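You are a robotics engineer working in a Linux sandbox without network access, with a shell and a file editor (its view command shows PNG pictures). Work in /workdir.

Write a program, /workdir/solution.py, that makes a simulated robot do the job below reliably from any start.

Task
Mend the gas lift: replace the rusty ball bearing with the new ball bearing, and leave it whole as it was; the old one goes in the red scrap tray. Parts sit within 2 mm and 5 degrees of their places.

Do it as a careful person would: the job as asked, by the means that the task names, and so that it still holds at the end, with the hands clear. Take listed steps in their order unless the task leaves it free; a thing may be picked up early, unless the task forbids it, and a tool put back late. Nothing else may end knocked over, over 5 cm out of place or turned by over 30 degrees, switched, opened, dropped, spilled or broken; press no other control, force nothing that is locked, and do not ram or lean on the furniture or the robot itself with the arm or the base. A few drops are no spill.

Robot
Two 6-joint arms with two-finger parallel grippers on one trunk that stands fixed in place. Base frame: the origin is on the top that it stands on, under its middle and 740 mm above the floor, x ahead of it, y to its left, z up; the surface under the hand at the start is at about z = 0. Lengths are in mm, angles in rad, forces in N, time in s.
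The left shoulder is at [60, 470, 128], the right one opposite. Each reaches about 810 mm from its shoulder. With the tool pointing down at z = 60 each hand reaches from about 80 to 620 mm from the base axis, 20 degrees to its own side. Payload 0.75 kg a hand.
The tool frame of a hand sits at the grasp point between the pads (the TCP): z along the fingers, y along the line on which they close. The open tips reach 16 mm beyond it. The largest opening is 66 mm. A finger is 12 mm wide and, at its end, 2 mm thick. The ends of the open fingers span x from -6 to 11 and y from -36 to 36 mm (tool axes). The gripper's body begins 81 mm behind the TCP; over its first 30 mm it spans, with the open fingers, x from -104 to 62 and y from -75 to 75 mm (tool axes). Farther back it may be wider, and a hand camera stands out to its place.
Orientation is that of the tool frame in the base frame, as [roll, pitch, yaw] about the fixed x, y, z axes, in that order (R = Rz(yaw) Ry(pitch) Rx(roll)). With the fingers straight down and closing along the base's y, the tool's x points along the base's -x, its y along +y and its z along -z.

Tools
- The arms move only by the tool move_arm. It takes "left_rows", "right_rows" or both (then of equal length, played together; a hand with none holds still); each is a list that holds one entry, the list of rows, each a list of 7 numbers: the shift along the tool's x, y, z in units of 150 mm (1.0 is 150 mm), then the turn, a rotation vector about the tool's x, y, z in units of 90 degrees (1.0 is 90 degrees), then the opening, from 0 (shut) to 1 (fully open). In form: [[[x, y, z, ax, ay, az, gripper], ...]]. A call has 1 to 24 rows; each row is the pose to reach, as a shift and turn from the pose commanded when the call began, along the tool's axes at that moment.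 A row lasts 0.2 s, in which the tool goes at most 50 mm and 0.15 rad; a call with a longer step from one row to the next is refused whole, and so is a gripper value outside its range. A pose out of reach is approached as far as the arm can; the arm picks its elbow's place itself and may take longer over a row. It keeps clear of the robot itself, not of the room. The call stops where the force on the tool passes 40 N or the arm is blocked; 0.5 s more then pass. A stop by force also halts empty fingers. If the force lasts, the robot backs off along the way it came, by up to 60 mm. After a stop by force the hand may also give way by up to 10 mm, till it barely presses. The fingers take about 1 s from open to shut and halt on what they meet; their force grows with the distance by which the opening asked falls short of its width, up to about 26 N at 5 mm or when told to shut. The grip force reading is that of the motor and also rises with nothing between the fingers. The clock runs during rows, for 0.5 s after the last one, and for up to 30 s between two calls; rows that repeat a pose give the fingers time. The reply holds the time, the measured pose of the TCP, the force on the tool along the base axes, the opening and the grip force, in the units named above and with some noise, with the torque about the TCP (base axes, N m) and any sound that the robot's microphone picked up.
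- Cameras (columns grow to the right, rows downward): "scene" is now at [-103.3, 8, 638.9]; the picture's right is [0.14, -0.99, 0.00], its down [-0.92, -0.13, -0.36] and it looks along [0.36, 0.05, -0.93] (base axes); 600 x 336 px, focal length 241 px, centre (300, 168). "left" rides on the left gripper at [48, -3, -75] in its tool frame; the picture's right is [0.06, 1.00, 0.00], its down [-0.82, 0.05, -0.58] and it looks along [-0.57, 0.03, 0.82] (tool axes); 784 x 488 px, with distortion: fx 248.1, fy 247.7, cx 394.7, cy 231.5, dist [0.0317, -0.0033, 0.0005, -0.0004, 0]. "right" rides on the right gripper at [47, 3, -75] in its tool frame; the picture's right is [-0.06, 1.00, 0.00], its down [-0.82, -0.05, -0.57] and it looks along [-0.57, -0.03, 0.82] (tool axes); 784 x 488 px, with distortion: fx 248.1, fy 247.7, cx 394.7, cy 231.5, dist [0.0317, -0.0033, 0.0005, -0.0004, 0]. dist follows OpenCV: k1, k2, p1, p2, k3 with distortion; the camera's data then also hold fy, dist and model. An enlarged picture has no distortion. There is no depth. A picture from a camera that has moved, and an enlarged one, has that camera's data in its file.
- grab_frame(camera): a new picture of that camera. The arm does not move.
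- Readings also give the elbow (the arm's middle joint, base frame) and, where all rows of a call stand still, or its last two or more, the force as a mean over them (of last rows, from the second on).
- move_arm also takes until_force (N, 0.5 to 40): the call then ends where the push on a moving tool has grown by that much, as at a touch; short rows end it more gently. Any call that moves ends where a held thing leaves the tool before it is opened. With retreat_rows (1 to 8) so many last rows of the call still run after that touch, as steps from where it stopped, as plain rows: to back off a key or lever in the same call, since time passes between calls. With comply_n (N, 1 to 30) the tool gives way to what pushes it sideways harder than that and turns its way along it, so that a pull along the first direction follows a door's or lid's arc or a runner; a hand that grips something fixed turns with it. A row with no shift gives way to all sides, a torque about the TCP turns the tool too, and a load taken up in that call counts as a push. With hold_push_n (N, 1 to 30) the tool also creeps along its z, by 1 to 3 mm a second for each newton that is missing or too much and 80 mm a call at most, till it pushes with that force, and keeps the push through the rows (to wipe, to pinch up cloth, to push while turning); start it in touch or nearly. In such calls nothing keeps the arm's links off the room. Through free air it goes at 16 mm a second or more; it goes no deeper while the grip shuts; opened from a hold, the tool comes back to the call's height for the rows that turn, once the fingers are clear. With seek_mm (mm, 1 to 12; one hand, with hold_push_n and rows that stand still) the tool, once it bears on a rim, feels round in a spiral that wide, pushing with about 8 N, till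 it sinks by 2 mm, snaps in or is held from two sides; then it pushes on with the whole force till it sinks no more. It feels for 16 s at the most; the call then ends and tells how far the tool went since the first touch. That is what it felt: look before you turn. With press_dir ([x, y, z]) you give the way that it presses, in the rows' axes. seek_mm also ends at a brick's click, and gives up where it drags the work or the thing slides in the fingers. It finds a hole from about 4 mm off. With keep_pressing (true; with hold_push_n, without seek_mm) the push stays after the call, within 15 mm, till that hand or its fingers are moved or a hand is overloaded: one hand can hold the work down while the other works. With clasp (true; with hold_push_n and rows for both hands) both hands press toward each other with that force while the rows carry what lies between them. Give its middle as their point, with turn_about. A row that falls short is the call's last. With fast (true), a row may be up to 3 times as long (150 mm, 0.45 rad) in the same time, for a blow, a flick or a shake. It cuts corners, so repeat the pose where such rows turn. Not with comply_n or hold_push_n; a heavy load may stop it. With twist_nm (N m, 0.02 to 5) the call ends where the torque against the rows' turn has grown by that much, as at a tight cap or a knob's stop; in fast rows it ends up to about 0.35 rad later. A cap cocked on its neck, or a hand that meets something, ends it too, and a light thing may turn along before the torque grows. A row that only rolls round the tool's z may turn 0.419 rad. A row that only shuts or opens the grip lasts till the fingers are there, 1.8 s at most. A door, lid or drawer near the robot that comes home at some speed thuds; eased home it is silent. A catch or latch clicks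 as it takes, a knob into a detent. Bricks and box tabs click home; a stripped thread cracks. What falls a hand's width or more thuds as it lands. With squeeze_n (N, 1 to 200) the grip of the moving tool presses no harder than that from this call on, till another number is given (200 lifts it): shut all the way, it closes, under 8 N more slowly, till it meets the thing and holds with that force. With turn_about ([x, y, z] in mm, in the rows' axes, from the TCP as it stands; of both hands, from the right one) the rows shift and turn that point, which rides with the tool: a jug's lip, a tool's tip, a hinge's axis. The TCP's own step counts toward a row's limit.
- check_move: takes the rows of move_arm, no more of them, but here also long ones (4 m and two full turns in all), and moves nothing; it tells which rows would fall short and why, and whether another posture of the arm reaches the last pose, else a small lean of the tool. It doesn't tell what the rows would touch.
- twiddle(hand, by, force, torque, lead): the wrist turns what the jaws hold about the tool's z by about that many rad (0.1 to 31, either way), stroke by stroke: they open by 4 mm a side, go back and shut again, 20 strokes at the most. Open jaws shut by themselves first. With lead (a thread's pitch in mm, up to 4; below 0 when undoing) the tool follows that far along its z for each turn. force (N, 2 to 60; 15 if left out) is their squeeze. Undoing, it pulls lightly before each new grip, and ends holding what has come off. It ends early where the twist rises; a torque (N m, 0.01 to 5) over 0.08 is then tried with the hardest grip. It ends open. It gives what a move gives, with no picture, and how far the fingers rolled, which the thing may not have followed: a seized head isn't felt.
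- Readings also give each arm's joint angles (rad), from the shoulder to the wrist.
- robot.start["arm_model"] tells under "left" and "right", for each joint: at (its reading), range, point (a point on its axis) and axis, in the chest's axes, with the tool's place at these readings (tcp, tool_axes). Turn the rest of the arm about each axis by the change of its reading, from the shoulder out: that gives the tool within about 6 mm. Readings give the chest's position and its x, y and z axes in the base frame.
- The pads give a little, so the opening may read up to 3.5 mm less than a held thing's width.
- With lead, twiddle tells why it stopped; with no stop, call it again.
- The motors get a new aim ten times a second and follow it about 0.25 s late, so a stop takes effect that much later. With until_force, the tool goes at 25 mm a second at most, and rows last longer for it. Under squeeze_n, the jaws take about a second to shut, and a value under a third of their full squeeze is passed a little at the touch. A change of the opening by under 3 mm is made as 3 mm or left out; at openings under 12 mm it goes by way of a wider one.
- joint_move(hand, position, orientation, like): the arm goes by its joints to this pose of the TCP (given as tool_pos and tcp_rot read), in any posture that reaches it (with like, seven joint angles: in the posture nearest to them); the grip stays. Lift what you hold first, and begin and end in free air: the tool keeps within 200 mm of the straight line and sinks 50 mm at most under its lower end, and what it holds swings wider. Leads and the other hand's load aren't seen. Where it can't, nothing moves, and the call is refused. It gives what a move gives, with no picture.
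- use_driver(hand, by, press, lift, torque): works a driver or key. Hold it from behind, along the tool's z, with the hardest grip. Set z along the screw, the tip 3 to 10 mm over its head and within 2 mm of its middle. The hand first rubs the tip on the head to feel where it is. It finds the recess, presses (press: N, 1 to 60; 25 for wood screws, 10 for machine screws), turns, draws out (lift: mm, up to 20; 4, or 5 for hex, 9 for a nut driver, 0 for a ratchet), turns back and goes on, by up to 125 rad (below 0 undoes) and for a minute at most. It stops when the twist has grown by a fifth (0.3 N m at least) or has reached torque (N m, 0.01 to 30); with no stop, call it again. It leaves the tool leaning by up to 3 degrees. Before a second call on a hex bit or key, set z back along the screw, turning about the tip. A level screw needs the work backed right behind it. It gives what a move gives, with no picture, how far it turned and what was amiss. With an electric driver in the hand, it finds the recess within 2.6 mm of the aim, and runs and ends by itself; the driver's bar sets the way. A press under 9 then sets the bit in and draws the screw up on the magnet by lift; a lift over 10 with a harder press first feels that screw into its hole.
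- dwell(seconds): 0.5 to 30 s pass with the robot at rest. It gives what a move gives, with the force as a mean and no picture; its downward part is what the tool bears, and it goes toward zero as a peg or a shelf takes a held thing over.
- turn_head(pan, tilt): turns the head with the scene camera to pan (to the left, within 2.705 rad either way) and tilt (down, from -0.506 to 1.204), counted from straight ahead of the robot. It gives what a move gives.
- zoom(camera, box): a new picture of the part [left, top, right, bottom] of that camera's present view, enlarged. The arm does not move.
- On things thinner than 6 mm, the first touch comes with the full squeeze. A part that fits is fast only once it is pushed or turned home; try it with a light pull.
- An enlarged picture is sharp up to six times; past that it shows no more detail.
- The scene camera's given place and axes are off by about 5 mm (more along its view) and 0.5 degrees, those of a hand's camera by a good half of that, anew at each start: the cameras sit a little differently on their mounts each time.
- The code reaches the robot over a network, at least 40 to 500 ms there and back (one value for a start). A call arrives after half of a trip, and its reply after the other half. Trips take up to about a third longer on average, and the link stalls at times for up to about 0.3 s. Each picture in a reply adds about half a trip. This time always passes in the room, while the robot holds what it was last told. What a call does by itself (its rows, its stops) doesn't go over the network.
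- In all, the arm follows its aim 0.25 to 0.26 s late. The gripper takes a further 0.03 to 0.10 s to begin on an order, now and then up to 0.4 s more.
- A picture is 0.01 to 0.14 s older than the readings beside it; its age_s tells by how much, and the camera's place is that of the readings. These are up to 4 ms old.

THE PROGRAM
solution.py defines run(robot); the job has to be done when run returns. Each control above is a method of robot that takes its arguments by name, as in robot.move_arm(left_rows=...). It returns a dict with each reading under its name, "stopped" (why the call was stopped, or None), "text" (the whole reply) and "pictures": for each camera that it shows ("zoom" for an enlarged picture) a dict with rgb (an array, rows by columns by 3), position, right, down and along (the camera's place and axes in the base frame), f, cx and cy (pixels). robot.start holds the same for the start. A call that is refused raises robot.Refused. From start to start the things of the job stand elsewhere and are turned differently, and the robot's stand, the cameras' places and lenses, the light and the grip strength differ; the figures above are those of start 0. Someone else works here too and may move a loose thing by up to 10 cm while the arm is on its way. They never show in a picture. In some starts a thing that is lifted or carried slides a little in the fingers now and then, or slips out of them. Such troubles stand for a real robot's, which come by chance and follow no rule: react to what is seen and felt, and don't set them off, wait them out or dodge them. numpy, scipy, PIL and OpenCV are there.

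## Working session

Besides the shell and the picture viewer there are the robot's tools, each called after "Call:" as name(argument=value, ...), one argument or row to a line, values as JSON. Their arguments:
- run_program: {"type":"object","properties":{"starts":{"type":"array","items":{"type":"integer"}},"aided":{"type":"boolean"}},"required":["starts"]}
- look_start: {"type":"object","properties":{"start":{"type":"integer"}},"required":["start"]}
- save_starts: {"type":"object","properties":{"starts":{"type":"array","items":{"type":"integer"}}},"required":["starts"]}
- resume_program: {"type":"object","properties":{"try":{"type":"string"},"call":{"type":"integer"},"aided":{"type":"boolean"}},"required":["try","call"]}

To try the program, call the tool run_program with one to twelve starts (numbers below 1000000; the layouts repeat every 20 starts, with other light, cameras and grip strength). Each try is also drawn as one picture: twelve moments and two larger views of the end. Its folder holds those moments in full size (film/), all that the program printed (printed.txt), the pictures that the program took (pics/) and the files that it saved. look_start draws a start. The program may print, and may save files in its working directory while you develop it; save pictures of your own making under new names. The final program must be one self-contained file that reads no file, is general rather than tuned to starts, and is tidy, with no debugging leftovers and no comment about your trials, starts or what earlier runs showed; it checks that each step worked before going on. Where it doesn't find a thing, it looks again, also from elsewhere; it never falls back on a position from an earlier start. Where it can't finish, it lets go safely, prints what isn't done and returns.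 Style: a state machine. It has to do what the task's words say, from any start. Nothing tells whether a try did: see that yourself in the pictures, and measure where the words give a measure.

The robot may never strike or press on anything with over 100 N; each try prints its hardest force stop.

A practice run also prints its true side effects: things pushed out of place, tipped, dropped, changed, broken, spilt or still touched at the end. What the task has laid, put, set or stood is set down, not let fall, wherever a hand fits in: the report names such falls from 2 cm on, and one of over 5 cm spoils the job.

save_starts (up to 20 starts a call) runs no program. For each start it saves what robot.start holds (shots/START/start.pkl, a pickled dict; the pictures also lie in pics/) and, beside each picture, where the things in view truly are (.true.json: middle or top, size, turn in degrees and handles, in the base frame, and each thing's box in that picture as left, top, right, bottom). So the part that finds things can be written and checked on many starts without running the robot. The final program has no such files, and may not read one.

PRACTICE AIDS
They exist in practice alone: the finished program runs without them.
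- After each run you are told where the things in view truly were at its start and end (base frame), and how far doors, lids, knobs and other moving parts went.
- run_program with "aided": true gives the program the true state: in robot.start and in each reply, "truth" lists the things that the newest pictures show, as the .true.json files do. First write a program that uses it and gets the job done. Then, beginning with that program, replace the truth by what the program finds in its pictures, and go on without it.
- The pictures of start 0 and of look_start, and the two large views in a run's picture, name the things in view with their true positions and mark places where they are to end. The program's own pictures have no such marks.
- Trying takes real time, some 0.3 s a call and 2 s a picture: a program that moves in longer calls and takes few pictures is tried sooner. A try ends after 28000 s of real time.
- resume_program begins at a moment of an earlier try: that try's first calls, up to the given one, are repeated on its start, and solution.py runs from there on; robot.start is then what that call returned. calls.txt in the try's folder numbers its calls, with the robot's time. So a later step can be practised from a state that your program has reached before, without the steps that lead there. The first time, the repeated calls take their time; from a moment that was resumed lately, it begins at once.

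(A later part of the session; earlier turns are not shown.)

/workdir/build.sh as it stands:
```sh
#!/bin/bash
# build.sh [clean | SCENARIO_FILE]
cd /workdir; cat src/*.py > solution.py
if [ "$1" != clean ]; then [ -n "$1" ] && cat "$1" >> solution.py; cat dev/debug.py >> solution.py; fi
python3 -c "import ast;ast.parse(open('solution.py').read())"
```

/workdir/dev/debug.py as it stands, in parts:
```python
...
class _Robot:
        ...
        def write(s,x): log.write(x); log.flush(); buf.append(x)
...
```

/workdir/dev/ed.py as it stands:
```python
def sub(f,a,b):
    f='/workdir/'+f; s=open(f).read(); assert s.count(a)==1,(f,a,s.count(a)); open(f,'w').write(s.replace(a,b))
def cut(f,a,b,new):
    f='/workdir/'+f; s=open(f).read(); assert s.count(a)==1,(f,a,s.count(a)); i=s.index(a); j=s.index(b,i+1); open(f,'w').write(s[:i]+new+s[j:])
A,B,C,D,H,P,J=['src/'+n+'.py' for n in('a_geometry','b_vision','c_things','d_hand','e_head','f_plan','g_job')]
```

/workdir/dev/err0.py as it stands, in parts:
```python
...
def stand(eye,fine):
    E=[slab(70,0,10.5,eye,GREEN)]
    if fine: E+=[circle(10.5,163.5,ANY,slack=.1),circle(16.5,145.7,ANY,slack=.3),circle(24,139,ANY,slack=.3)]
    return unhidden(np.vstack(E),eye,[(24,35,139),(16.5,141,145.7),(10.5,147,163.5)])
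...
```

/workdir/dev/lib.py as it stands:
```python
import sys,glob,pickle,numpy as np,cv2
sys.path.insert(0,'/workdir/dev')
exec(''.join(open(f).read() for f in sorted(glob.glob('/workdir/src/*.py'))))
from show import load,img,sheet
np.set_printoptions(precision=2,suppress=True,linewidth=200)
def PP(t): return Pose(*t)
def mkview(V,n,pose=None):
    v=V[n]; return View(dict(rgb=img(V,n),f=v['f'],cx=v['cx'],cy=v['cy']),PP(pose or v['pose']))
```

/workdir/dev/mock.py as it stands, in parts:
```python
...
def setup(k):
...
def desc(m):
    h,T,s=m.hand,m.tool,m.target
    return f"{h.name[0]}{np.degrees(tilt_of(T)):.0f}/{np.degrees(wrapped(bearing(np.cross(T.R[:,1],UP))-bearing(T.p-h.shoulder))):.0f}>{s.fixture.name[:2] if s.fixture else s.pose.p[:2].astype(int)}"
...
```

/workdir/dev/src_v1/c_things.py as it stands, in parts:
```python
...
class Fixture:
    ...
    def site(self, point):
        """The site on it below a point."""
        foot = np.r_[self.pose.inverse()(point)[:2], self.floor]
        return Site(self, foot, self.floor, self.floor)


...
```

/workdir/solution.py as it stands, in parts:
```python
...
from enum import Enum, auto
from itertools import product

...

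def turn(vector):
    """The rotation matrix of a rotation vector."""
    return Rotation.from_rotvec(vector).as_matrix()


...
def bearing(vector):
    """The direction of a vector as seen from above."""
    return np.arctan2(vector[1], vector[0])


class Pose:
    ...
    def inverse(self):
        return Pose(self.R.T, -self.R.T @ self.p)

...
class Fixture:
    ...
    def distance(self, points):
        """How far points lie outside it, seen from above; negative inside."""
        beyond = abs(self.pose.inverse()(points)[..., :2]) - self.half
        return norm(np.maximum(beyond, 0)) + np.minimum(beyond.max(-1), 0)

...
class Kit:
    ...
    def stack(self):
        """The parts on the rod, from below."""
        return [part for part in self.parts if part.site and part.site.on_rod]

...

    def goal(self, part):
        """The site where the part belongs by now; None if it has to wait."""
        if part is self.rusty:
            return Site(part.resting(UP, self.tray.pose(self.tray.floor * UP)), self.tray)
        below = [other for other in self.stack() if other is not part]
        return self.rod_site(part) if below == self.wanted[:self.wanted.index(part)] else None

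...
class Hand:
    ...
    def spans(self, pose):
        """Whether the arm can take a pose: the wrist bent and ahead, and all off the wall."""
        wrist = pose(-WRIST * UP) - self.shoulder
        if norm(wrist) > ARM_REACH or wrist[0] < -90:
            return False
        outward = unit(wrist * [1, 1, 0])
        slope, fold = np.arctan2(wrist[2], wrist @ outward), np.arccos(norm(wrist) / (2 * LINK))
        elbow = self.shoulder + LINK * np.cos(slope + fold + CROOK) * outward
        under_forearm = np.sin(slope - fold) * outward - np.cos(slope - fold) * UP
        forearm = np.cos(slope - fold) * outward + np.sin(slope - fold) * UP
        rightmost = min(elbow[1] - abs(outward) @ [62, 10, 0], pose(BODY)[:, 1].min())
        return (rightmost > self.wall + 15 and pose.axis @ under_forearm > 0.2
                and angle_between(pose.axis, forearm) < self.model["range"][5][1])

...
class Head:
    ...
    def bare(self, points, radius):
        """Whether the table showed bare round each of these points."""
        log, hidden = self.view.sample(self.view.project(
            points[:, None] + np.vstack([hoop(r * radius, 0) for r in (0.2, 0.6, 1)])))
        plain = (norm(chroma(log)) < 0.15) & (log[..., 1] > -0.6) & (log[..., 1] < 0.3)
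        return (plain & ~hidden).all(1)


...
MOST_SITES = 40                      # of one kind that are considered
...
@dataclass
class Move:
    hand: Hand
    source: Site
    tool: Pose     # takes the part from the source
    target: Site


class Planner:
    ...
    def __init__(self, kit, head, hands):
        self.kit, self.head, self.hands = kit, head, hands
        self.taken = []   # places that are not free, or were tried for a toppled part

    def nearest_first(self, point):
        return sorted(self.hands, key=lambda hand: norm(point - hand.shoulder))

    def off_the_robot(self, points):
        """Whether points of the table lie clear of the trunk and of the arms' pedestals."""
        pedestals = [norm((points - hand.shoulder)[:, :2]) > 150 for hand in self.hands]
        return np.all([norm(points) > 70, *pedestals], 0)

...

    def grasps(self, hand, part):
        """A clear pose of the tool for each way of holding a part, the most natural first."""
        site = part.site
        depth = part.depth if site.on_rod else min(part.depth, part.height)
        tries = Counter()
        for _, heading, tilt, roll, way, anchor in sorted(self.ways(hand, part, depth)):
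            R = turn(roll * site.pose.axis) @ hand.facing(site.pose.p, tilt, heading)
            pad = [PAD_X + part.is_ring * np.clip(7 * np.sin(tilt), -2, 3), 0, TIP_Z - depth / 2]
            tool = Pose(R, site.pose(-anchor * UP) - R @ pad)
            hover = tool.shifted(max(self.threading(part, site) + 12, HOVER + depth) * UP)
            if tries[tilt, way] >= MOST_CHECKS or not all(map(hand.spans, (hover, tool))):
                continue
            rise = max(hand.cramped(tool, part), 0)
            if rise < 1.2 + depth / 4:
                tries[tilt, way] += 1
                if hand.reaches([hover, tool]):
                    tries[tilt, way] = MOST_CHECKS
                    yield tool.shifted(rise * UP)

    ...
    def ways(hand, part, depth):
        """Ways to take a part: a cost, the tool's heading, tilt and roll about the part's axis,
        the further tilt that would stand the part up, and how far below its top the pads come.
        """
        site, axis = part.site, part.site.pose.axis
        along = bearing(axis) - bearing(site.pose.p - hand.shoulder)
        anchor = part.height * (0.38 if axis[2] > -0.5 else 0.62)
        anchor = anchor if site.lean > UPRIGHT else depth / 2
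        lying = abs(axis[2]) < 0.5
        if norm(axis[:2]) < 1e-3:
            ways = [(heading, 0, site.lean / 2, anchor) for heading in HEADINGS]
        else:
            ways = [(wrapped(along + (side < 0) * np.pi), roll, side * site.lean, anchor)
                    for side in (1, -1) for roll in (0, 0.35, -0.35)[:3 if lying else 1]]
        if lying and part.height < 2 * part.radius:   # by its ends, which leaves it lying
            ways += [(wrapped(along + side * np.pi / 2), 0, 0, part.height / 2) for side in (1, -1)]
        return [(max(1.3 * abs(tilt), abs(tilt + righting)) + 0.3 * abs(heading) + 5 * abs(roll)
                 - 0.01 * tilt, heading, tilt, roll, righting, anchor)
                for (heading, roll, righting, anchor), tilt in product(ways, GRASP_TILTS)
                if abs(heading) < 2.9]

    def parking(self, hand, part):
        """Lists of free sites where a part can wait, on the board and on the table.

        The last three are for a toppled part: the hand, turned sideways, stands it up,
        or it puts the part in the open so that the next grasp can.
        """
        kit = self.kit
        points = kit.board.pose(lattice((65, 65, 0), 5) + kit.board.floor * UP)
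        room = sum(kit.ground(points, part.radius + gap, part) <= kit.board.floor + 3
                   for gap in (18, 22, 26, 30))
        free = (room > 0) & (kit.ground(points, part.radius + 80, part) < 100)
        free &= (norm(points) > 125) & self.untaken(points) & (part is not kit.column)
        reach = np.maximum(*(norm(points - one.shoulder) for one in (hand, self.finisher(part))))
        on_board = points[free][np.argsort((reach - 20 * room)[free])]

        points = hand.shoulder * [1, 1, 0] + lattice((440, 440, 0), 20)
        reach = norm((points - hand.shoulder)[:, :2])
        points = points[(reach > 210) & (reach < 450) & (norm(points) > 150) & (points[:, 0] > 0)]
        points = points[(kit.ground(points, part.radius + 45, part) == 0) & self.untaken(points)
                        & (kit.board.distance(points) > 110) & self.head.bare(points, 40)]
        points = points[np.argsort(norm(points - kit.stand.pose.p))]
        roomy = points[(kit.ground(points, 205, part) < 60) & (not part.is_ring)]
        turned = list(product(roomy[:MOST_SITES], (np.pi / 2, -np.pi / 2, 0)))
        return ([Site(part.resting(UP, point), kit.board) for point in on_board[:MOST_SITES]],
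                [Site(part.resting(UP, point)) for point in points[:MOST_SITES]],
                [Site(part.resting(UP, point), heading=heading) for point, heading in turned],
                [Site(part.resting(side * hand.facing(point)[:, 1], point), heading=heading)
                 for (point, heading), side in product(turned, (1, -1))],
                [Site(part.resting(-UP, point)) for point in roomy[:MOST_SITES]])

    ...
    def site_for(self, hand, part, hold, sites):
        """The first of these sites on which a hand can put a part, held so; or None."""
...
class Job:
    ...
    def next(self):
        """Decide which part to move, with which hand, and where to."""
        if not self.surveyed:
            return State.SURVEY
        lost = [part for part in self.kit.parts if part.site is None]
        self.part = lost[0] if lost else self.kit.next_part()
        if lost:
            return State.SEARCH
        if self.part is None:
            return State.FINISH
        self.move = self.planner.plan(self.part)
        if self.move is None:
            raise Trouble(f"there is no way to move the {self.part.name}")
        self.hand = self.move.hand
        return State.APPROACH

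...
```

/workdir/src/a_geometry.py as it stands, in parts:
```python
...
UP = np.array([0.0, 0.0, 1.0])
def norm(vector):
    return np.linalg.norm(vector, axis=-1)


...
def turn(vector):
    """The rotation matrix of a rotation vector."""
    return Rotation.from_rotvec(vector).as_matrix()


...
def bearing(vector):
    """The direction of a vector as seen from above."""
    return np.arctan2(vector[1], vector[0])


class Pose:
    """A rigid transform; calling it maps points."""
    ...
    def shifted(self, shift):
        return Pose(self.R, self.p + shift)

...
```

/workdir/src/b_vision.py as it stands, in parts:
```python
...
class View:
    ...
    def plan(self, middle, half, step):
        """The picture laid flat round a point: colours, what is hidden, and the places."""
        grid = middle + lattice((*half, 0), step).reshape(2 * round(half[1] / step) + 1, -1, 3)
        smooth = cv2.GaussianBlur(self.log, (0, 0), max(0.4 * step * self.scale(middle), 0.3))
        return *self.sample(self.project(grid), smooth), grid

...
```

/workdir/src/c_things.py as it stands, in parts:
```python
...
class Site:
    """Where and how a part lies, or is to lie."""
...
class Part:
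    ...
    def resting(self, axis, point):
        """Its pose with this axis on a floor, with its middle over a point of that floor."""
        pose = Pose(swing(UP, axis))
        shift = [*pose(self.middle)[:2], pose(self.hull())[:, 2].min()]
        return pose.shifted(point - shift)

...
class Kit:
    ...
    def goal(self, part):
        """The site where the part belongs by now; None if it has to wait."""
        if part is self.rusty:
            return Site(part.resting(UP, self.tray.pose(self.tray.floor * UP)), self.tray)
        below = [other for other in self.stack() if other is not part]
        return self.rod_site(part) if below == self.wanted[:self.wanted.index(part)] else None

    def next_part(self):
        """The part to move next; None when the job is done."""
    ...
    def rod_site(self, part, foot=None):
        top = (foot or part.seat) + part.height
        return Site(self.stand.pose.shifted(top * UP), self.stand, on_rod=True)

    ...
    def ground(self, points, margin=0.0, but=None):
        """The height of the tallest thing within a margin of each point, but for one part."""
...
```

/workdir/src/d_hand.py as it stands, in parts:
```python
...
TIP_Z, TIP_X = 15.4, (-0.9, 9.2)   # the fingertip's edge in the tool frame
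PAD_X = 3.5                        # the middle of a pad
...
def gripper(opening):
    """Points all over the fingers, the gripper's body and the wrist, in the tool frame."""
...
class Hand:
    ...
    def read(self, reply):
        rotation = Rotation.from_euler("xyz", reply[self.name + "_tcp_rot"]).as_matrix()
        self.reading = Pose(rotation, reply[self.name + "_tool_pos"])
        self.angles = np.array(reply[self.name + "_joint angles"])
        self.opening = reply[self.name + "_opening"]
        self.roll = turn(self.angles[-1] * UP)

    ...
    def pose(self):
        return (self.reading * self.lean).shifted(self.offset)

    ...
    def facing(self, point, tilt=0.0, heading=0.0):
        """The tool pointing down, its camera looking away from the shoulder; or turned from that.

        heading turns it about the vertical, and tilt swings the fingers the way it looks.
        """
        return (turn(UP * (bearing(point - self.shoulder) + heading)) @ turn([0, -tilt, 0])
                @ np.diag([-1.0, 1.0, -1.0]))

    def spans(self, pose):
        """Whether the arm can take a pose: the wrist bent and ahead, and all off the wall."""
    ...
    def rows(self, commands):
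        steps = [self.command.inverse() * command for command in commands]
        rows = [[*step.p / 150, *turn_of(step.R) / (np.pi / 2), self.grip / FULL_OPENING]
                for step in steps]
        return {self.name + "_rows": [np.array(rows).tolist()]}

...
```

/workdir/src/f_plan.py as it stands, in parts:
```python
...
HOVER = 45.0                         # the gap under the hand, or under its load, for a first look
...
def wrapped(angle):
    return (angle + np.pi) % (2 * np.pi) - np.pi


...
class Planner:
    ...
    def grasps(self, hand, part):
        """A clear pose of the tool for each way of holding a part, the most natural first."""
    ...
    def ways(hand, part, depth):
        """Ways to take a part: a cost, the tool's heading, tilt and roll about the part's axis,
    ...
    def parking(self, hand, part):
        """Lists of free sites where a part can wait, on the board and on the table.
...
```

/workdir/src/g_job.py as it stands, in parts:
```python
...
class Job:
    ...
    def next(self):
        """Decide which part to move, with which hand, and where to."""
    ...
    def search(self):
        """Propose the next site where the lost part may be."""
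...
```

```bash
cd /workdir && grep -n "^PLAN\|^Trouble\| PLAN" runs/033_start50/log.txt | sed 's/  */ /g' | cut -c1-170 | sed -n '4,18p'; echo; python3 dev/sum2.py 033 14 40 | cut -c1-160
```

```text
174: PLAN right tilt -0 heading 0 from [ 126.88 -212.44 137. ] lean 0 to [128.13 66.81 17. ] lean 0 board cpu 0.1
220: PLAN right tilt 5 heading -59 from [ 126.88 -212.44 132. ] lean 0 to [228.09 69.84 21. ] lean 0 board cpu 0.1
253:Trouble in LINE_UP: something lies where the rusty bearing was to wait
282: PLAN right tilt 15 heading 0 from [ 259.22 -291.52 9. ] lean 0 to [191.74 113.76 21. ] lean 0 board cpu 0.2
326: PLAN left tilt -0 heading 0 from [193. 113.29 21. ] lean 0 to [173.9 283.14 13. ] lean 0 scrap tray cpu 0.3
376: PLAN left tilt -0 heading 0 from [141.61 127.53 31. ] lean 0 to [191.59 118.76 21. ] lean 0 board cpu 0.4
422: PLAN left tilt -0 heading 0 from [191.47 117.43 21. ] lean 0 to [191.59 118.76 21. ] lean 0 board cpu 0.4
470: PLAN left tilt -0 heading 0 from [191.01 119.82 21. ] lean 0 to [191.59 118.76 21. ] lean 0 board cpu 0.4
517: PLAN left tilt -0 heading 0 from [190.88 118.77 21. ] lean 0 to [191.59 118.76 21. ] lean 0 board cpu 0.4
563: PLAN left tilt -0 heading 0 from [191.66 120.09 21. ] lean 0 to [191.59 118.76 21. ] lean 0 board cpu 0.4
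610: PLAN left tilt -0 heading 0 from [191.12 119.63 21. ] lean 0 to [191.59 118.76 21. ] lean 0 board cpu 0.3
659: PLAN left tilt -0 heading 0 from [192.25 117.04 21. ] lean 0 to [191.59 118.76 21. ] lean 0 board cpu 0.3
708: PLAN left tilt -0 heading 0 from [192.05 117.26 21. ] lean 0 to [191.59 118.76 21. ] lean 0 board cpu 0.3
753: PLAN left tilt -0 heading 0 from [191.11 119.9 21. ] lean 0 to [191.59 118.76 21. ] lean 0 board cpu 0.2
802: PLAN left tilt -0 heading 0 from [190.28 123.73 21. ] lean 0 to [191.59 118.76 21. ] lean 0 board cpu 0.3

## 033_start40 11
  Trouble in LINE_UP: the brass washer slipped out of the fingers
  insp@395 #115 0.00| [15 -160 150] lean 0
  sear@399 #116 0.96| [-13 -131 21] lean 0
  insp@401 #118 0.91| [-13 -131 24] lean 25
  insp@401 #120 0.90| [-13 -131 25] lean 25
  Trouble in NEXT: there is no way to move the brass washer
  insp@409 #122 0.90| [-13 -131 25] lean 25
  Trouble in NEXT: there is no way to move the brass washer
  insp@414 #124 0.90| [-13 -131 25] lean 25
  Trouble in NEXT: there is no way to move the brass washer
  Not done: not in place on the gas lift: brass washer, retaining cap.
```

```bash
cd /workdir && ls dev; cat dev/topple.py | head -50; grep -n "fit#120" runs/033_start40/log.txt | cut -c1-200; sed -n '/^== inspect brass call 399/,/^== recover/p' runs/033_start40/log.txt | cut -c1-150 | head -12
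```

```text
askew.py
base0.py
bench.py
bundle.py
core0.py
debug.py
drop.json
drop.py
ed.py
err0.py
fing.py
fing2.py
fric.py
good_021.py
lg.sh
lib.py
mock.py
mont.py
moved.py
pnp0.py
prof.py
prof2.py
show.py
src_v1
sum.py
sum2.py
t.py
t1.py
t2.py
t3.py
topple.py
from mock import *
rng=np.random.default_rng(int(sys.argv[1])); res=Counter(); ex=[]
for k in range(0,20,2):
    r,j,kit=setup(k)
    for trial in range(12):
        for p in kit.parts:
            if p is not kit.new: p.site=kit.rod_site(p)
            p.fallen=False
        p=[kit.cap,kit.column][trial%2]
        if p is kit.column: kit.cap.site=kit.brass.site=None
        inv=trial==10; a=rng.uniform(0,6.28); axis=-UP if inv else np.array([np.cos(a),np.sin(a),0])
        p.site=None
        while True:
            pt=kit.stand.pose.p+np.r_[rng.normal(0,130,2),0]; pose=p.resting(axis,pt)
            g=kit.ground(np.linspace(pose(p.middle),pose(p.hull()),5),0.5,p).ravel()
            if g.max()==g.min() and g.max()<15 and np.hypot(*pt[:2])>130 and pt[0]>-50: break
        if not inv and trial%4<2:
            floor=g.max(); d=np.cross(axis,UP)
            for _ in range(150):
                q=pt+2*d; pose=p.resting(axis,q); g2=kit.ground(np.linspace(pose(p.middle),pose(p.hull()),5),0.5,p).ravel()
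                if g2.max()>floor or np.hypot(*q[:2])<110: break
                pt=q
        p.site=kit.loose_site(p,p.resting(axis,pt+g.max()*UP)); out=[]; t=time.time()
        for n in range(4):
            m=j.planner.plan(p)
            if not m: out.append('FAIL'); break
            out.append(desc(m)); p.site=Site(m.target.pose,m.target.fixture)
            if m.target.lean<0.01: break
        else: out.append('LOOP')
        key=out[-1] if out[-1] in('FAIL','LOOP') else len(out)
        res[p.name[:3],inv,key]+=1
        if key in('FAIL','LOOP') or time.time()-t>12: print(k,p.name[:3],inv,pt[:2].astype(int),int(np.degrees(a)),out,'%.0fs'%(time.time()-t),[int(f.distance(pt)) for f in kit.fixtures],kit.easel.inverse()(pt)[:2].astype(int))
print(sorted(res.items(),key=str))
599:   fit#120 P:brass [120] share 0.90 moved [-0.91  0.42 13.57] [-17.36 -18.65   0.  ] at [ -13.34 -131.83   25.57] lean 25 n 31 col [ 0.21 -0.67]
```

```bash
cd /workdir && python3 dev/show.py 2 033_start40 117 120
```

```text
(no output)
```

View /workdir/m.png

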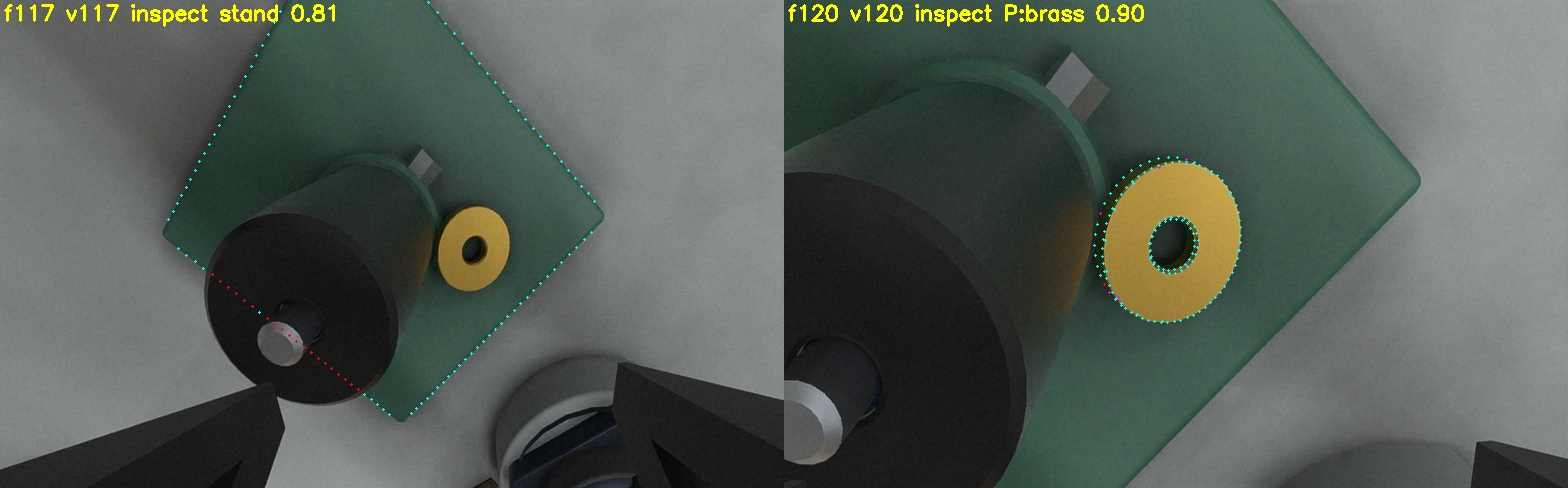

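```bash
cd /workdir && ./build.sh clean && cat > dev/rings.py <<'E'
from mock import *
rng=np.random.default_rng(int(sys.argv[1])); res=Counter(); verbose=len(sys.argv)>2
def state(kit,p,column_on):
    for q in kit.parts: q.site=None; q.fallen=False
    below={kit.cap:[kit.dark,kit.new,kit.bright,kit.column,kit.brass],kit.brass:[kit.dark,kit.new,kit.bright,kit.column],kit.bright:[kit.dark,kit.new],kit.new:[kit.dark],kit.rusty:[kit.dark]}[p]
    for q in below: q.site=kit.rod_site(q)
    if p is not kit.rusty: kit.rusty.site=kit.goal(kit.rusty)
    for q in (kit.cap,kit.brass,kit.column,kit.bright,kit.new):
        if q is not p and q.site is None: q.site=next(s[0] for s in j.planner.parking(j.hands[0],q) if s)
if __name__=='__main__':
  for k in range(20):
    r,j,kit=setup(k)
    for trial in range(10):
        p=[kit.brass,kit.cap,kit.bright,kit.new,kit.rusty][trial%5]; j.planner.taken=[]; state(kit,p,True)
        a=rng.uniform(0,6.28); out_=np.array([np.cos(a),np.sin(a),0]); lean=rng.uniform(.2,.7)*(p.is_ring and trial>=5)
        d=28+p.radius*np.cos(lean)-2*(lean>0)+(0 if lean else rng.uniform(1,25))
        pt=kit.stand.pose.p+d*out_+14*UP
        p.site=Site(p.resting(np.cos(lean)*UP+np.sin(lean)*out_,pt),kit.stand); p.fallen=True; out=[]; t=time.time()
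        for n in range(6):
            q=kit.next_part(); m=j.planner.plan(q)
            if not m: out.append('FAIL'); break
            out.append(m.part.name[:3]+desc(m) if hasattr(m,'part') else desc(m)); q=getattr(m,'part',q); q.site=Site(m.target.pose,m.target.fixture,m.target.on_rod); q.fallen=False
            if q is p and (m.target.on_rod or m.target.fixture is kit.tray): break
        else: out.append('LOOP')
        key=out[-1] if out[-1] in('FAIL','LOOP') else 'ok'
        res[p.name[:5],key]+=1
        if key!='ok' and verbose: print(k,p.name[:5],'d%.0f'%d,'a%.0f'%np.degrees(wrapped(a-bearing(kit.stand.pose.p-j.hands[0].shoulder))),'L%.0f'%np.degrees(lean),out,'%.0fs'%(time.time()-t))
  print(sorted(res.items(),key=str))
E
cd dev && time python3 rings.py 1 v | tail -50
```

```text
0 brass d49 a88 L0 ['FAIL'] 3s
0 new b d54 a-86 L0 ['FAIL'] 6s
0 rusty d49 a23 L0 ['r-20/15>[ 199 -309]', 'r-0/0>[ 199 -309]', 'r-0/0>[ 199 -309]', 'r-0/0>[ 199 -309]', 'r-0/0>[ 199 -309]', 'r-0/0>[ 199 -309]', 'LOOP'] 1s
0 brass d42 a67 L15 ['FAIL'] 0s
0 retai d46 a49 L0 ['FAIL'] 8s
0 brigh d39 a174 L19 ['FAIL'] 0s
0 new b d36 a79 L40 ['FAIL'] 0s
0 rusty d37 a-110 L32 ['FAIL'] 0s
1 new b d54 a-94 L0 ['FAIL'] 6s
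1 rusty d36 a-178 L34 ['FAIL'] 0s
2 brigh d49 a-125 L0 ['FAIL'] 6s
2 rusty d47 a-139 L0 ['FAIL'] 3s
2 brigh d38 a-118 L24 ['FAIL'] 1s
3 new b d37 a161 L24 ['FAIL'] 1s
4 brigh d39 a120 L22 ['FAIL'] 1s
4 new b d38 a-2 L17 ['FAIL'] 0s
5 new b d53 a113 L0 ['FAIL'] 5s
6 brigh d38 a-49 L26 ['FAIL'] 0s
6 new b d38 a-65 L20 ['FAIL'] 0s
7 rusty d50 a-77 L0 ['r-25/-29>[ 279 -390]', 'r-15/-15>[ 299 -390]', 'r-0/-44>[ 279 -450]', 'r-0/0>[ 279 -450]', 'r-0/0>[ 279 -450]', 'r-0/0>[ 279 -450]', 'LOOP'] 1s
7 brass d42 a86 L15 ['FAIL'] 0s
7 new b d37 a-136 L32 ['FAIL'] 0s
7 rusty d38 a130 L20 ['r-25/119>[ 279 -430]', 'r-0/15>[ 279 -450]', 'r-0/0>[ 279 -450]', 'r-0/0>[ 279 -450]', 'r-0/0>[ 279 -450]', 'r-0/0>[ 279 -450]', 'LOOP'] 1s
8 rusty d45 a-12 L0 ['r-25/0>[ 340 -430]', 'r-15/0>[ 340 -430]', 'r-15/0>[ 340 -430]', 'r-15/0>[ 340 -430]', 'r-15/0>[ 340 -430]', 'r-15/0>[ 340 -430]', 'LOOP'] 1s
8 brigh d39 a-53 L16 ['FAIL'] 0s
8 rusty d36 a93 L39 ['r-25/83>[ 280 -490]', 'r-0/0>[ 280 -490]', 'r-0/0>[ 280 -490]', 'r-0/0>[ 280 -490]', 'r-0/0>[ 280 -490]', 'r-0/0>[ 280 -490]', 'LOOP'] 0s
9 new b d48 a147 L0 ['FAIL'] 2s
9 brass d41 a166 L29 ['FAIL'] 0s
10 retai d43 a147 L0 ['FAIL'] 4s
10 new b d37 a150 L29 ['FAIL'] 0s
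11 brigh d58 a-34 L0 ['FAIL'] 3s
11 new b d60 a-77 L0 ['FAIL'] 2s
11 rusty d48 a-34 L0 ['FAIL'] 1s
11 brigh d38 a-70 L25 ['FAIL'] 0s
11 new b d38 a-116 L13 ['FAIL'] 0s
12 brigh d48 a-30 L0 ['FAIL'] 3s
13 new b d38 a-118 L13 ['FAIL'] 0s
13 rusty d36 a-120 L35 ['FAIL'] 0s
14 new b d37 a81 L29 ['FAIL'] 0s
15 brigh d39 a-65 L16 ['FAIL'] 1s
15 new b d38 a165 L13 ['FAIL'] 0s
15 rusty d38 a-22 L17 ['FAIL'] 0s
16 new b d51 a121 L0 ['FAIL'] 4s
16 rusty d48 a128 L0 ['FAIL'] 3s
17 brigh d46 a-91 L0 ['FAIL'] 5s
17 brass d43 a-66 L12 ['FAIL'] 0s
18 rusty d48 a-106 L0 ['FAIL'] 3s
19 brigh d47 a102 L0 ['FAIL'] 5s
19 rusty d37 a97 L25 ['FAIL'] 0s
[(('brass', 'FAIL'), 5), (('brass', 'ok'), 35), (('brigh', 'FAIL'), 12), (('brigh', 'ok'), 28), (('new b', 'FAIL'), 16), (('new b', 'ok'), 24), (('retai', 'FAIL'), 2), (('retai', 'ok'), 38), (('rusty', 'FAIL'), 9), (('rusty', 'LOOP'), 5), (('rusty', 'ok'), 26)]
real	6m57.665s
user	6m27.890s
sys	0m0.344s
```

```bash
cd /workdir/dev && cat > why.py <<'E'
import sys; sys.argv=[0,1]
import rings; from rings import *
def why(k,name,d,a,L):
    r,j,kit=setup(k); rings.j=j; p=getattr(kit,name); state(kit,p,True); h=j.hands[0]
    a=np.radians(a)+bearing(kit.stand.pose.p-h.shoulder); L=np.radians(L); o=np.array([np.cos(a),np.sin(a),0])
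    p.site=site=Site(p.resting(np.cos(L)*UP+np.sin(L)*o,kit.stand.pose.p+d*o+14*UP),kit.stand); p.fallen=True
    depth=min(p.depth,p.height); rows=[]
    for _,heading,tilt,roll,way,anchor in j.planner.ways(h,p,depth):
        R=turn(roll*site.pose.axis)@h.facing(site.pose.p,tilt,heading)
        pad=[PAD_X+p.is_ring*np.clip(7*np.sin(tilt),-2,3),0,TIP_Z-depth/2]
        tool=Pose(R,site.pose(-anchor*UP)-R@pad); hover=tool.shifted((HOVER+depth)*UP)
        pts=gripper(2*p.radius+p.play); back=TIP_Z-pts[:,2]; w=tool(pts); v=kit.ground(w,1.5+.1*back,p)+.8+.07*back-w[:,2]
        rows.append((round(v.max(),1),int(back[v.argmax()]),int(np.degrees(heading)),int(np.degrees(tilt)),h.spans(tool) and h.spans(hover)))
    rows.sort(); print(k,name,d,'best',[(float(r[0]),*r[1:4],int(r[4])) for r in rows[:3]],'spanning',[(float(r[0]),*r[1:4]) for r in rows if r[4]][:3],'tools',len(list(j.planner.grasps(h,p))),[len(s) for s in j.planner.parking(h,p)][:2],kit.column.site.pose.p[:2].astype(int)-kit.stand.pose.p[:2].astype(int))
for c in [(0,'brass',42,60,25),(0,'new',54,-86,0),(2,'bright',49,-125,0),(5,'new',53,113,0),(11,'bright',58,-34,0),(11,'new',60,-77,0),(12,'bright',48,-30,0),(4,'new',38,-2,17),(6,'bright',38,-49,26),(9,'brass',41,166,29),(13,'new',38,-118,13),(10,'cap',43,147,0)]: why(*c)
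E
python3 why.py
```

```text
0 brass 42 best [(-5.8, 0, 53, -35, 0), (-5.8, 0, 53, -29, 0), (-5.7, 0, 53, -40, 0)] spanning [(53.0, 70, -126, 5), (55.0, 70, 53, 0), (56.8, 70, 53, 5)] tools 0 [40, 40] [0 0]
0 new 54 best [(13.1, 7, 0, -40, 1), (13.3, 7, 0, -35, 1), (14.4, 96, 165, 50, 1)] spanning [(13.1, 7, 0, -40), (13.3, 7, 0, -35), (14.4, 96, 165, 50)] tools 0 [21, 40] [153  10]
2 bright 49 best [(22.7, 0, -45, -35, 1), (22.8, 0, -45, -40, 1), (23.0, 0, -14, 50, 0)] spanning [(22.7, 0, -45, -35), (22.8, 0, -45, -40), (23.0, 0, 135, 40)] tools 0 [40, 40] [  93 -113]
5 new 53 best [(14.4, 96, -150, 50, 1), (15.6, 7, 0, 50, 0), (18.6, 96, 0, 45, 0)] spanning [(14.4, 96, -150, 50), (19.8, 96, -150, 40), (20.3, 96, 29, -35)] tools 0 [26, 40] [-148   -1]
11 bright 58 best [(2.0, 0, -135, 50, 1), (4.5, 96, -135, 45, 1), (11.4, 96, 45, -35, 1)] spanning [(2.0, 0, -135, 50), (4.5, 96, -135, 45), (11.4, 96, 45, -35)] tools 1 [40, 40] [  44 -147]
11 new 60 best [(17.1, 96, 119, 25, 1), (18.9, 111, 135, 29, 1), (25.8, 96, 135, 25, 1)] spanning [(17.1, 96, 119, 25), (18.9, 111, 135, 29), (25.8, 96, 135, 25)] tools 0 [40, 40] [  44 -147]
12 bright 48 best [(2.0, 0, -165, 45, 1), (2.0, 0, 119, 40, 1), (2.0, 0, 135, 40, 1)] spanning [(2.0, 0, -165, 45), (2.0, 0, 119, 40), (2.0, 0, 135, 40)] tools 2 [40, 40] [-156   63]
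4 new 38 best [(38.2, 96, -1, -14, 1), (40.1, 96, -1, -20, 1), (45.3, 96, -1, -10, 1)] spanning [(38.2, 96, -1, -14), (40.1, 96, -1, -20), (45.3, 96, -1, -10)] tools 0 [40, 40] [-143   43]
6 bright 38 best [(28.7, 96, 139, 25, 1), (31.2, 96, 139, 20, 1), (34.6, 96, 139, 14, 1)] spanning [(28.7, 96, 139, 25), (31.2, 96, 139, 20), (34.6, 96, 139, 14)] tools 0 [40, 40] [144   5]
9 brass 41 best [(-6.7, 0, 164, -29, 0), (-6.6, 0, 164, -40, 0), (-6.6, 0, 164, -35, 0)] spanning [(12.8, 96, 164, -25), (14.6, 96, 164, -20), (17.7, 96, -15, 25)] tools 0 [40, 40] [0 0]
13 new 38 best [(31.0, 96, 68, 25, 1), (33.6, 96, 68, 20, 1), (37.0, 96, 68, 14, 1)] spanning [(31.0, 96, 68, 25), (33.6, 96, 68, 20), (37.0, 96, 68, 14)] tools 0 [40, 40] [  64 -140]
10 cap 43 best [(-2.9, 0, 119, -40, 0), (-2.9, 0, 119, -35, 0), (-2.9, 0, 135, -40, 0)] spanning [(13.1, 0, -75, 35), (15.7, 96, 105, -29), (18.8, 96, -75, 29)] tools 0 [40, 40] [0 0]
```

```bash
cd /workdir && python3 - <<'E'
import glob,re,numpy as np
n=0
for f in sorted(glob.glob('runs/0[12][0-9]_*/log.txt')+glob.glob('runs/03*/log.txt')):
    t=open(f).read(); n+='Done' in t or 'Not done' in t
    m0=re.search(r'PLAN.*?from \[(.*?)\]',t)
    if not m0: continue
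    st=np.array(m0[1].split(),float)[:2]
    for m in re.finditer(r'Trouble in (\w+): the (\w+).* slipped',t):
        p=re.search(r'PLAN.*?from \[(.*?)\] lean (\d+)',t[m.end():])
        if p: q=np.array(p[1].split(),float); print(f.split('/')[1],m[1],m[2],'d%.0f z%.0f L%s'%(np.linalg.norm(q[:2]-st),q[2],p[2]),end=' | ')
        else: print(f.split('/')[1],m[1],m[2],'?',end=' | ')
print(n)
E
```

```text
018_start9 SET_DOWN rusty ? | 025_start24 LIFT bright d0 z137 L0 | 025_start25 LIFT column d0 z141 L0 | 029_start11 CARRY column d158 z24 L90 | 029_start25 CARRY brass d116 z17 L0 | 031_start18 CARRY bright d210 z17 L0 | 033_start40 LINE_UP brass ? | 59
```

```bash
cd /workdir && cp -r src dev/src_v2 && cat > /tmp/e4.py <<'E'
import sys; sys.path.insert(0,'/workdir/dev')
from ed import *
sub(A,'from itertools import product','from itertools import product, tee')
sub(A,'''def turn(vector):''','''def apart(a, b):
    """The distance between points as seen from above."""
    return norm((a - b)[..., :2])


def turn(vector):''')
sub(P,'''class Move:
    hand: Hand
''','''class Move:
    hand: Hand
    part: Part
''')
sub(P,'''        self.taken = []   # places that are not free, or were tried for a toppled part''','''        self.taken = []   # places that are not free, or were tried for an awkward part''')
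cut(P,'''    def off_the_robot''','''    def grasps''','''    def takers(self, part):
        """The hands that may take a part, the nearest first."""
        return self.nearest_first(part.site.pose.p)[:1 if part.site.on_rod else 2]

    def finisher(self, part):
        """The hand that puts a part where it finally belongs."""
        return self.nearest_first(self.kit.home(part).pose.p)[0]

    def off_the_robot(self, points):
        """Whether points of the table lie clear of the trunk and of the arms' pedestals."""
        pedestals = [apart(points, hand.shoulder) > 150 for hand in self.hands]
        return np.all([norm(points) > 70, *pedestals], 0)

    def plan(self, part):
        """The Move for a part: to where it belongs, else to a better place to wait; or None."""
        source, goal, finisher = part.site, self.kit.goal(part), self.finisher(part)
        reach = apart(source.pose.p, finisher.shoulder)

        def is_better(hand, site):
            return (source.on_rod or part.fallen or (hand is finisher and not site.fixture)
                    or apart(site.pose.p, finisher.shoulder) < reach - 20)

        direct = goal and finisher in self.takers(part)
        return direct and self.first_move(finisher, part, [[goal]]) or self.park(part, is_better)

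    def make_room(self, part):
        """The Move that takes a neighbour away from a part that is hemmed in; or None."""
        kit, place = self.kit, part.site.pose.p
        for other in sorted(kit.parts, key=lambda other: -other.height):
            berth = 40 + 1.6 * other.height
            movable = not other.site.on_rod or (other is kit.column and not part.site.on_rod)
            if other is not part and movable and apart(other.site.pose.p, place) < berth:
                move = self.park(kit.stack()[-1] if other.site.on_rod else other,
                                 lambda _, site: apart(site.pose.p, place) > berth + 20)
                if move:
                    part.fallen |= not part.site.on_rod
                    return move
        return None

    def park(self, part, suits):
        """The Move to a site where a part can wait and that suits(hand, site); or None."""
        for hand in self.takers(part):
            move = self.first_move(hand, part, [[site for site in sites if suits(hand, site)]
                                                for sites in self.parking(hand, part)])
            if move:
                if not (part.site.on_rod or move.target.fixture):
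                    self.taken.append(move.target.pose.p)
                return move
        return None

    def first_move(self, hand, part, lists):
        """The Move to a site in the first of these lists that a hand can manage; or None."""
        for sites, tools in zip(lists, tee(self.grasps(hand, part), len(lists))):
            for tool in tools if sites else []:
                site = self.site_for(hand, part, tool.inverse() * part.site.pose, sites)
                if site:
                    return Move(hand, part, part.site, tool, site)
        return None

''')
sub(P,'''            ways = [(wrapped(along + (side < 0) * np.pi), roll, side * site.lean, anchor)
                    for side in (1, -1) for roll in (0, 0.35, -0.35)[:3 if lying else 1]]''','''            rolls = (0, 0.35, -0.35, 0.7, -0.7, 1.1, -1.1)[:3 if lying else 7 if part.is_ring else 1]
            ways = [(wrapped(along + (side < 0) * np.pi), roll, side * site.lean, anchor)
                    for side in (1, -1) for roll in rolls]''')
sub(P,'''                        & (kit.board.distance(points) > 110) & self.head.bare(points, 40)]
        points = points[np.argsort(norm(points - kit.stand.pose.p))]''','''                        & (kit.board.distance(points) > part.height + 5) & self.head.bare(points, 40)]
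        points = points[np.argsort(norm(points - kit.home(part).pose.p))]''')
sub(P,'''[Site(part.resting(UP, point)) for point in points[:MOST_SITES]],''','''[Site(part.resting(UP, point)) for point in points],''')
sub(C,'''    def goal(self, part):''','''    def home(self, part):
        """The fixture on which a part is to end."""
        return self.tray if part is self.rusty else self.stand

    def goal(self, part):''')
sub(D,'wrist[0] < -90','wrist[0] < -170')
sub(J,'''        self.move = self.planner.plan(self.part)
''','''        self.move = self.planner.plan(self.part) or self.planner.make_room(self.part)
''')
sub(J,'''        self.hand = self.move.hand
''','''        self.hand, self.part = self.move.hand, self.move.part
''')
E
python3 /tmp/e4.py && python3 - <<'E'
import re,glob
for f in glob.glob('/workdir/src/*.py'):
    s=open(f).read()
    t=re.sub(r'norm\(\(([\w\.]+) - ([\w\.]+)\)\[(?:\.\.\., |:, )?:2\]\)',r'apart(\1, \2)',s)
    t=t.replace('''seen from above."""
    return apart(a, b)''','''seen from above."""
    return norm((a - b)[..., :2])''')
    if t!=s: open(f,'w').write(t)
E
./build.sh clean; grep -n "apart(" solution.py | wc -l; grep -n -A2 "^def apart" solution.py; grep -n "plan" dev/debug.py | cut -c1-220; sed -i 's/q=kit.next_part(); m=j.planner.plan(q)/q=kit.next_part(); m=j.planner.plan(q) or j.planner.make_room(q)/; s/for n in range(6)/for n in range(8)/; s/for k in range(20):/for k in range(int(sys.argv[3]),20,2):/' dev/rings.py
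cd dev; export OMP_NUM_THREADS=1 OPENBLAS_NUM_THREADS=1; (python3 rings.py 1 v 0 > /tmp/r0.txt &  python3 rings.py 1 v 1 > /tmp/r1.txt; wait); cat /tmp/r0.txt /tmp/r1.txt | cut -c1-200
```

```text
14
33:def apart(a, b):
34-    """The distance between points as seen from above."""
35-    return norm((a - b)[..., :2])
41:_plan=Planner.plan
43:    t=_tm.process_time(); r=_plan(self,part)
48:Planner.plan=_p
0 brigh d39 a174 L19 ['colr-0/0>[ 239 -289]', 'FAIL'] 1s
4 new b d38 a171 L12 ['colr-0/0>[ 439 -410]', 'FAIL'] 2s
6 new b d37 a-179 L24 ['colr-0/0>[ 359 -410]', 'FAIL'] 1s
8 rusty d57 a66 L0 ['rusr-25/0>[ 360 -410]', 'colr10/0>[ 480 -610]', 'rusr-0/0>[ 260 -390]', 'rusr20/0>[ 300 -350]', 'FAIL'] 2s
14 rusty d50 a-49 L0 ['colr-0/0>[  19 -230]', 'FAIL'] 4s
[(('brass', 'ok'), 20), (('brigh', 'FAIL'), 1), (('brigh', 'ok'), 19), (('new b', 'FAIL'), 2), (('new b', 'ok'), 18), (('retai', 'ok'), 20), (('rusty', 'FAIL'), 2), (('rusty', 'ok'), 18)]
3 rusty d36 a172 L34 ['colr-0/0>[ 340 -309]', 'FAIL'] 1s
5 rusty d36 a175 L38 ['colr-0/0>[ 359 -350]', 'FAIL'] 1s
11 brigh d38 a-71 L23 ['colr-0/0>[  20 -229]', 'FAIL'] 3s
11 rusty d37 a-13 L32 ['colr-0/0>[  20 -249]', 'FAIL'] 1s
15 rusty d38 a161 L20 ['colr-0/0>[ 400 -350]', 'FAIL'] 3s
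17 brigh d39 a-22 L16 ['colr-0/0>[  60 -249]', 'FAIL'] 4s
19 brass d41 a-176 L29 ['colr-0/0>[ 420 -390]', 'FAIL'] 2s
[(('brass', 'FAIL'), 1), (('brass', 'ok'), 19), (('brigh', 'FAIL'), 2), (('brigh', 'ok'), 18), (('new b', 'ok'), 20), (('retai', 'ok'), 20), (('rusty', 'FAIL'), 4), (('rusty', 'ok'), 16)]
```

```bash
cd /workdir/dev && cat > blocked.py <<'E'
from mock import *
for k in range(int(sys.argv[1]),20,2):
  for victim in ('rusty','new','bright'):
    r,j,kit=setup(k); out=[]; done=False
    for n in range(30):
        p=kit.next_part()
        if not p: break
        m=j.planner.plan(p) or j.planner.make_room(p)
        if not m: out.append(p.name+' FAIL'); break
        if p is getattr(kit,victim) and not done and m.target.fixture is kit.board:
            done=True; j.planner.taken.append(m.target.pose.p); out=[]
            m.target=j.planner.site_for(m.hand,p,m.tool.inverse()*p.site.pose,[s for l in j.planner.parking(m.hand,p) for s in l])
            if not m.target: out.append('NOSITE FAIL'); break
        out.append(m.part.name[:3]+':'+desc(m)); m.part.site=m.target; m.part.fallen=False
    else: out.append('LOOP FAIL')
    if done and ('FAIL' in out[-1] or len(out)>9): print(k,victim,' '.join(out).replace('/0>','>').replace('/-0>','>')[:220])
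E
export OMP_NUM_THREADS=1 OPENBLAS_NUM_THREADS=1; (python3 blocked.py 0 > /tmp/r0.txt &  python3 blocked.py 1 > /tmp/r1.txt; wait); cat /tmp/r0.txt /tmp/r1.txt | cut -c1-240
```

```text
8 rusty rus:r-0>[ 400 -410] col:r5>[ 240 -590] rus:r-0>[ 260 -390] rus:r20>[ 300 -350] rusty bearing FAIL
8 bright bri:r-0>bo rus:r-0>[ 400 -410] col:r5>[ 240 -590] rus:r-0>[ 260 -390] rus:r20>[ 300 -350] rusty bearing FAIL
```

```bash
cd /workdir && cat runs/0[12][0-9]_*/log.txt runs/033*/log.txt | grep -h "^Trouble.*\(not where\|no longer\|something lies\)" | sort | uniq -c | sort -rn | head -12; python3 - <<'E'
import glob,re,numpy as np,collections
C=collections.Counter()
for f in sorted(glob.glob('runs/025_*/log.txt')+glob.glob('runs/03[123]*/log.txt')):
    last={};seq=[]
    for l in open(f):
        if l.startswith('=='): part=l.split()[2]
        if 'slipped' in l: last.pop(part,None)
        m=re.search(r'PLAN.*?from \[(.*?)\] lean \d+ to \[(.*?)\]',l)
        if m: seq.append((np.array(m[1].split(),float),np.array(m[2].split(),float)))
        if l.startswith('== approach') and seq:
            a,b=seq[-1]
            if part in last and np.linalg.norm((last[part]-a)[:2])>22 and a[2]<120: print(f.split('/')[1],part,last[part][:2].astype(int),a[:2].astype(int),end=' | ')
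            last[part]=a
        if l.startswith('== set_down'): last[part]=seq[-1][1]
E
```

```text
      2 Trouble in LINE_UP: something lies where the rusty bearing was to wait
      2 Trouble in APPROACH: the column is not where it was
      1 Trouble in APPROACH: the retaining cap is not where it was
      1 Trouble in APPROACH: the brass washer is not where it was
025_start25 column [ 161 -211] [  17 -209] | 025_start25 column [ 161 -211] [  19 -210] | 025_start38 column [ 133 -312] [ 283 -410] | 031_start16 rusty [141 231] [ 41 191] | 031_start16 brass [181   8] [  19 -230] | 031_start18 rusty [187 186] [ 60 147] | 031_start19 rusty [227 229] [ 81 150] | 032_start20 rusty [129 278] [281 450] | 032_start20 brass [129  70] [ 160 -210] | 032_start27 rusty [135 221] [ 19 208] | 032_start27 brass [134   4] [ 200 -310] | 032_start28 rusty [125 171] [ 22 168] | 032_start28 brass [131 -39] [ 279 -410] | 032_start30 rusty [179 279] [ 40 248] | 032_start30 brass [183  63] [ 278 -289] | 032_start31 rusty [209 244] [ 22 150] | 032_start31 brass [189 -10] [ 260 -370] | 032_start32 rusty [108 175] [302 309] | 032_start32 brass [174 -32] [ 299 -425] | 033_start47 retaining [155 -46] [127 -36] | 033_start49 bright [184  68] [189  98] | 033_start50 rusty [228  69] [ 259 -291] | 033_start51 rusty [243   0] [194  58] | 033_start51 retaining [203 -67] [240 -10] | 
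```

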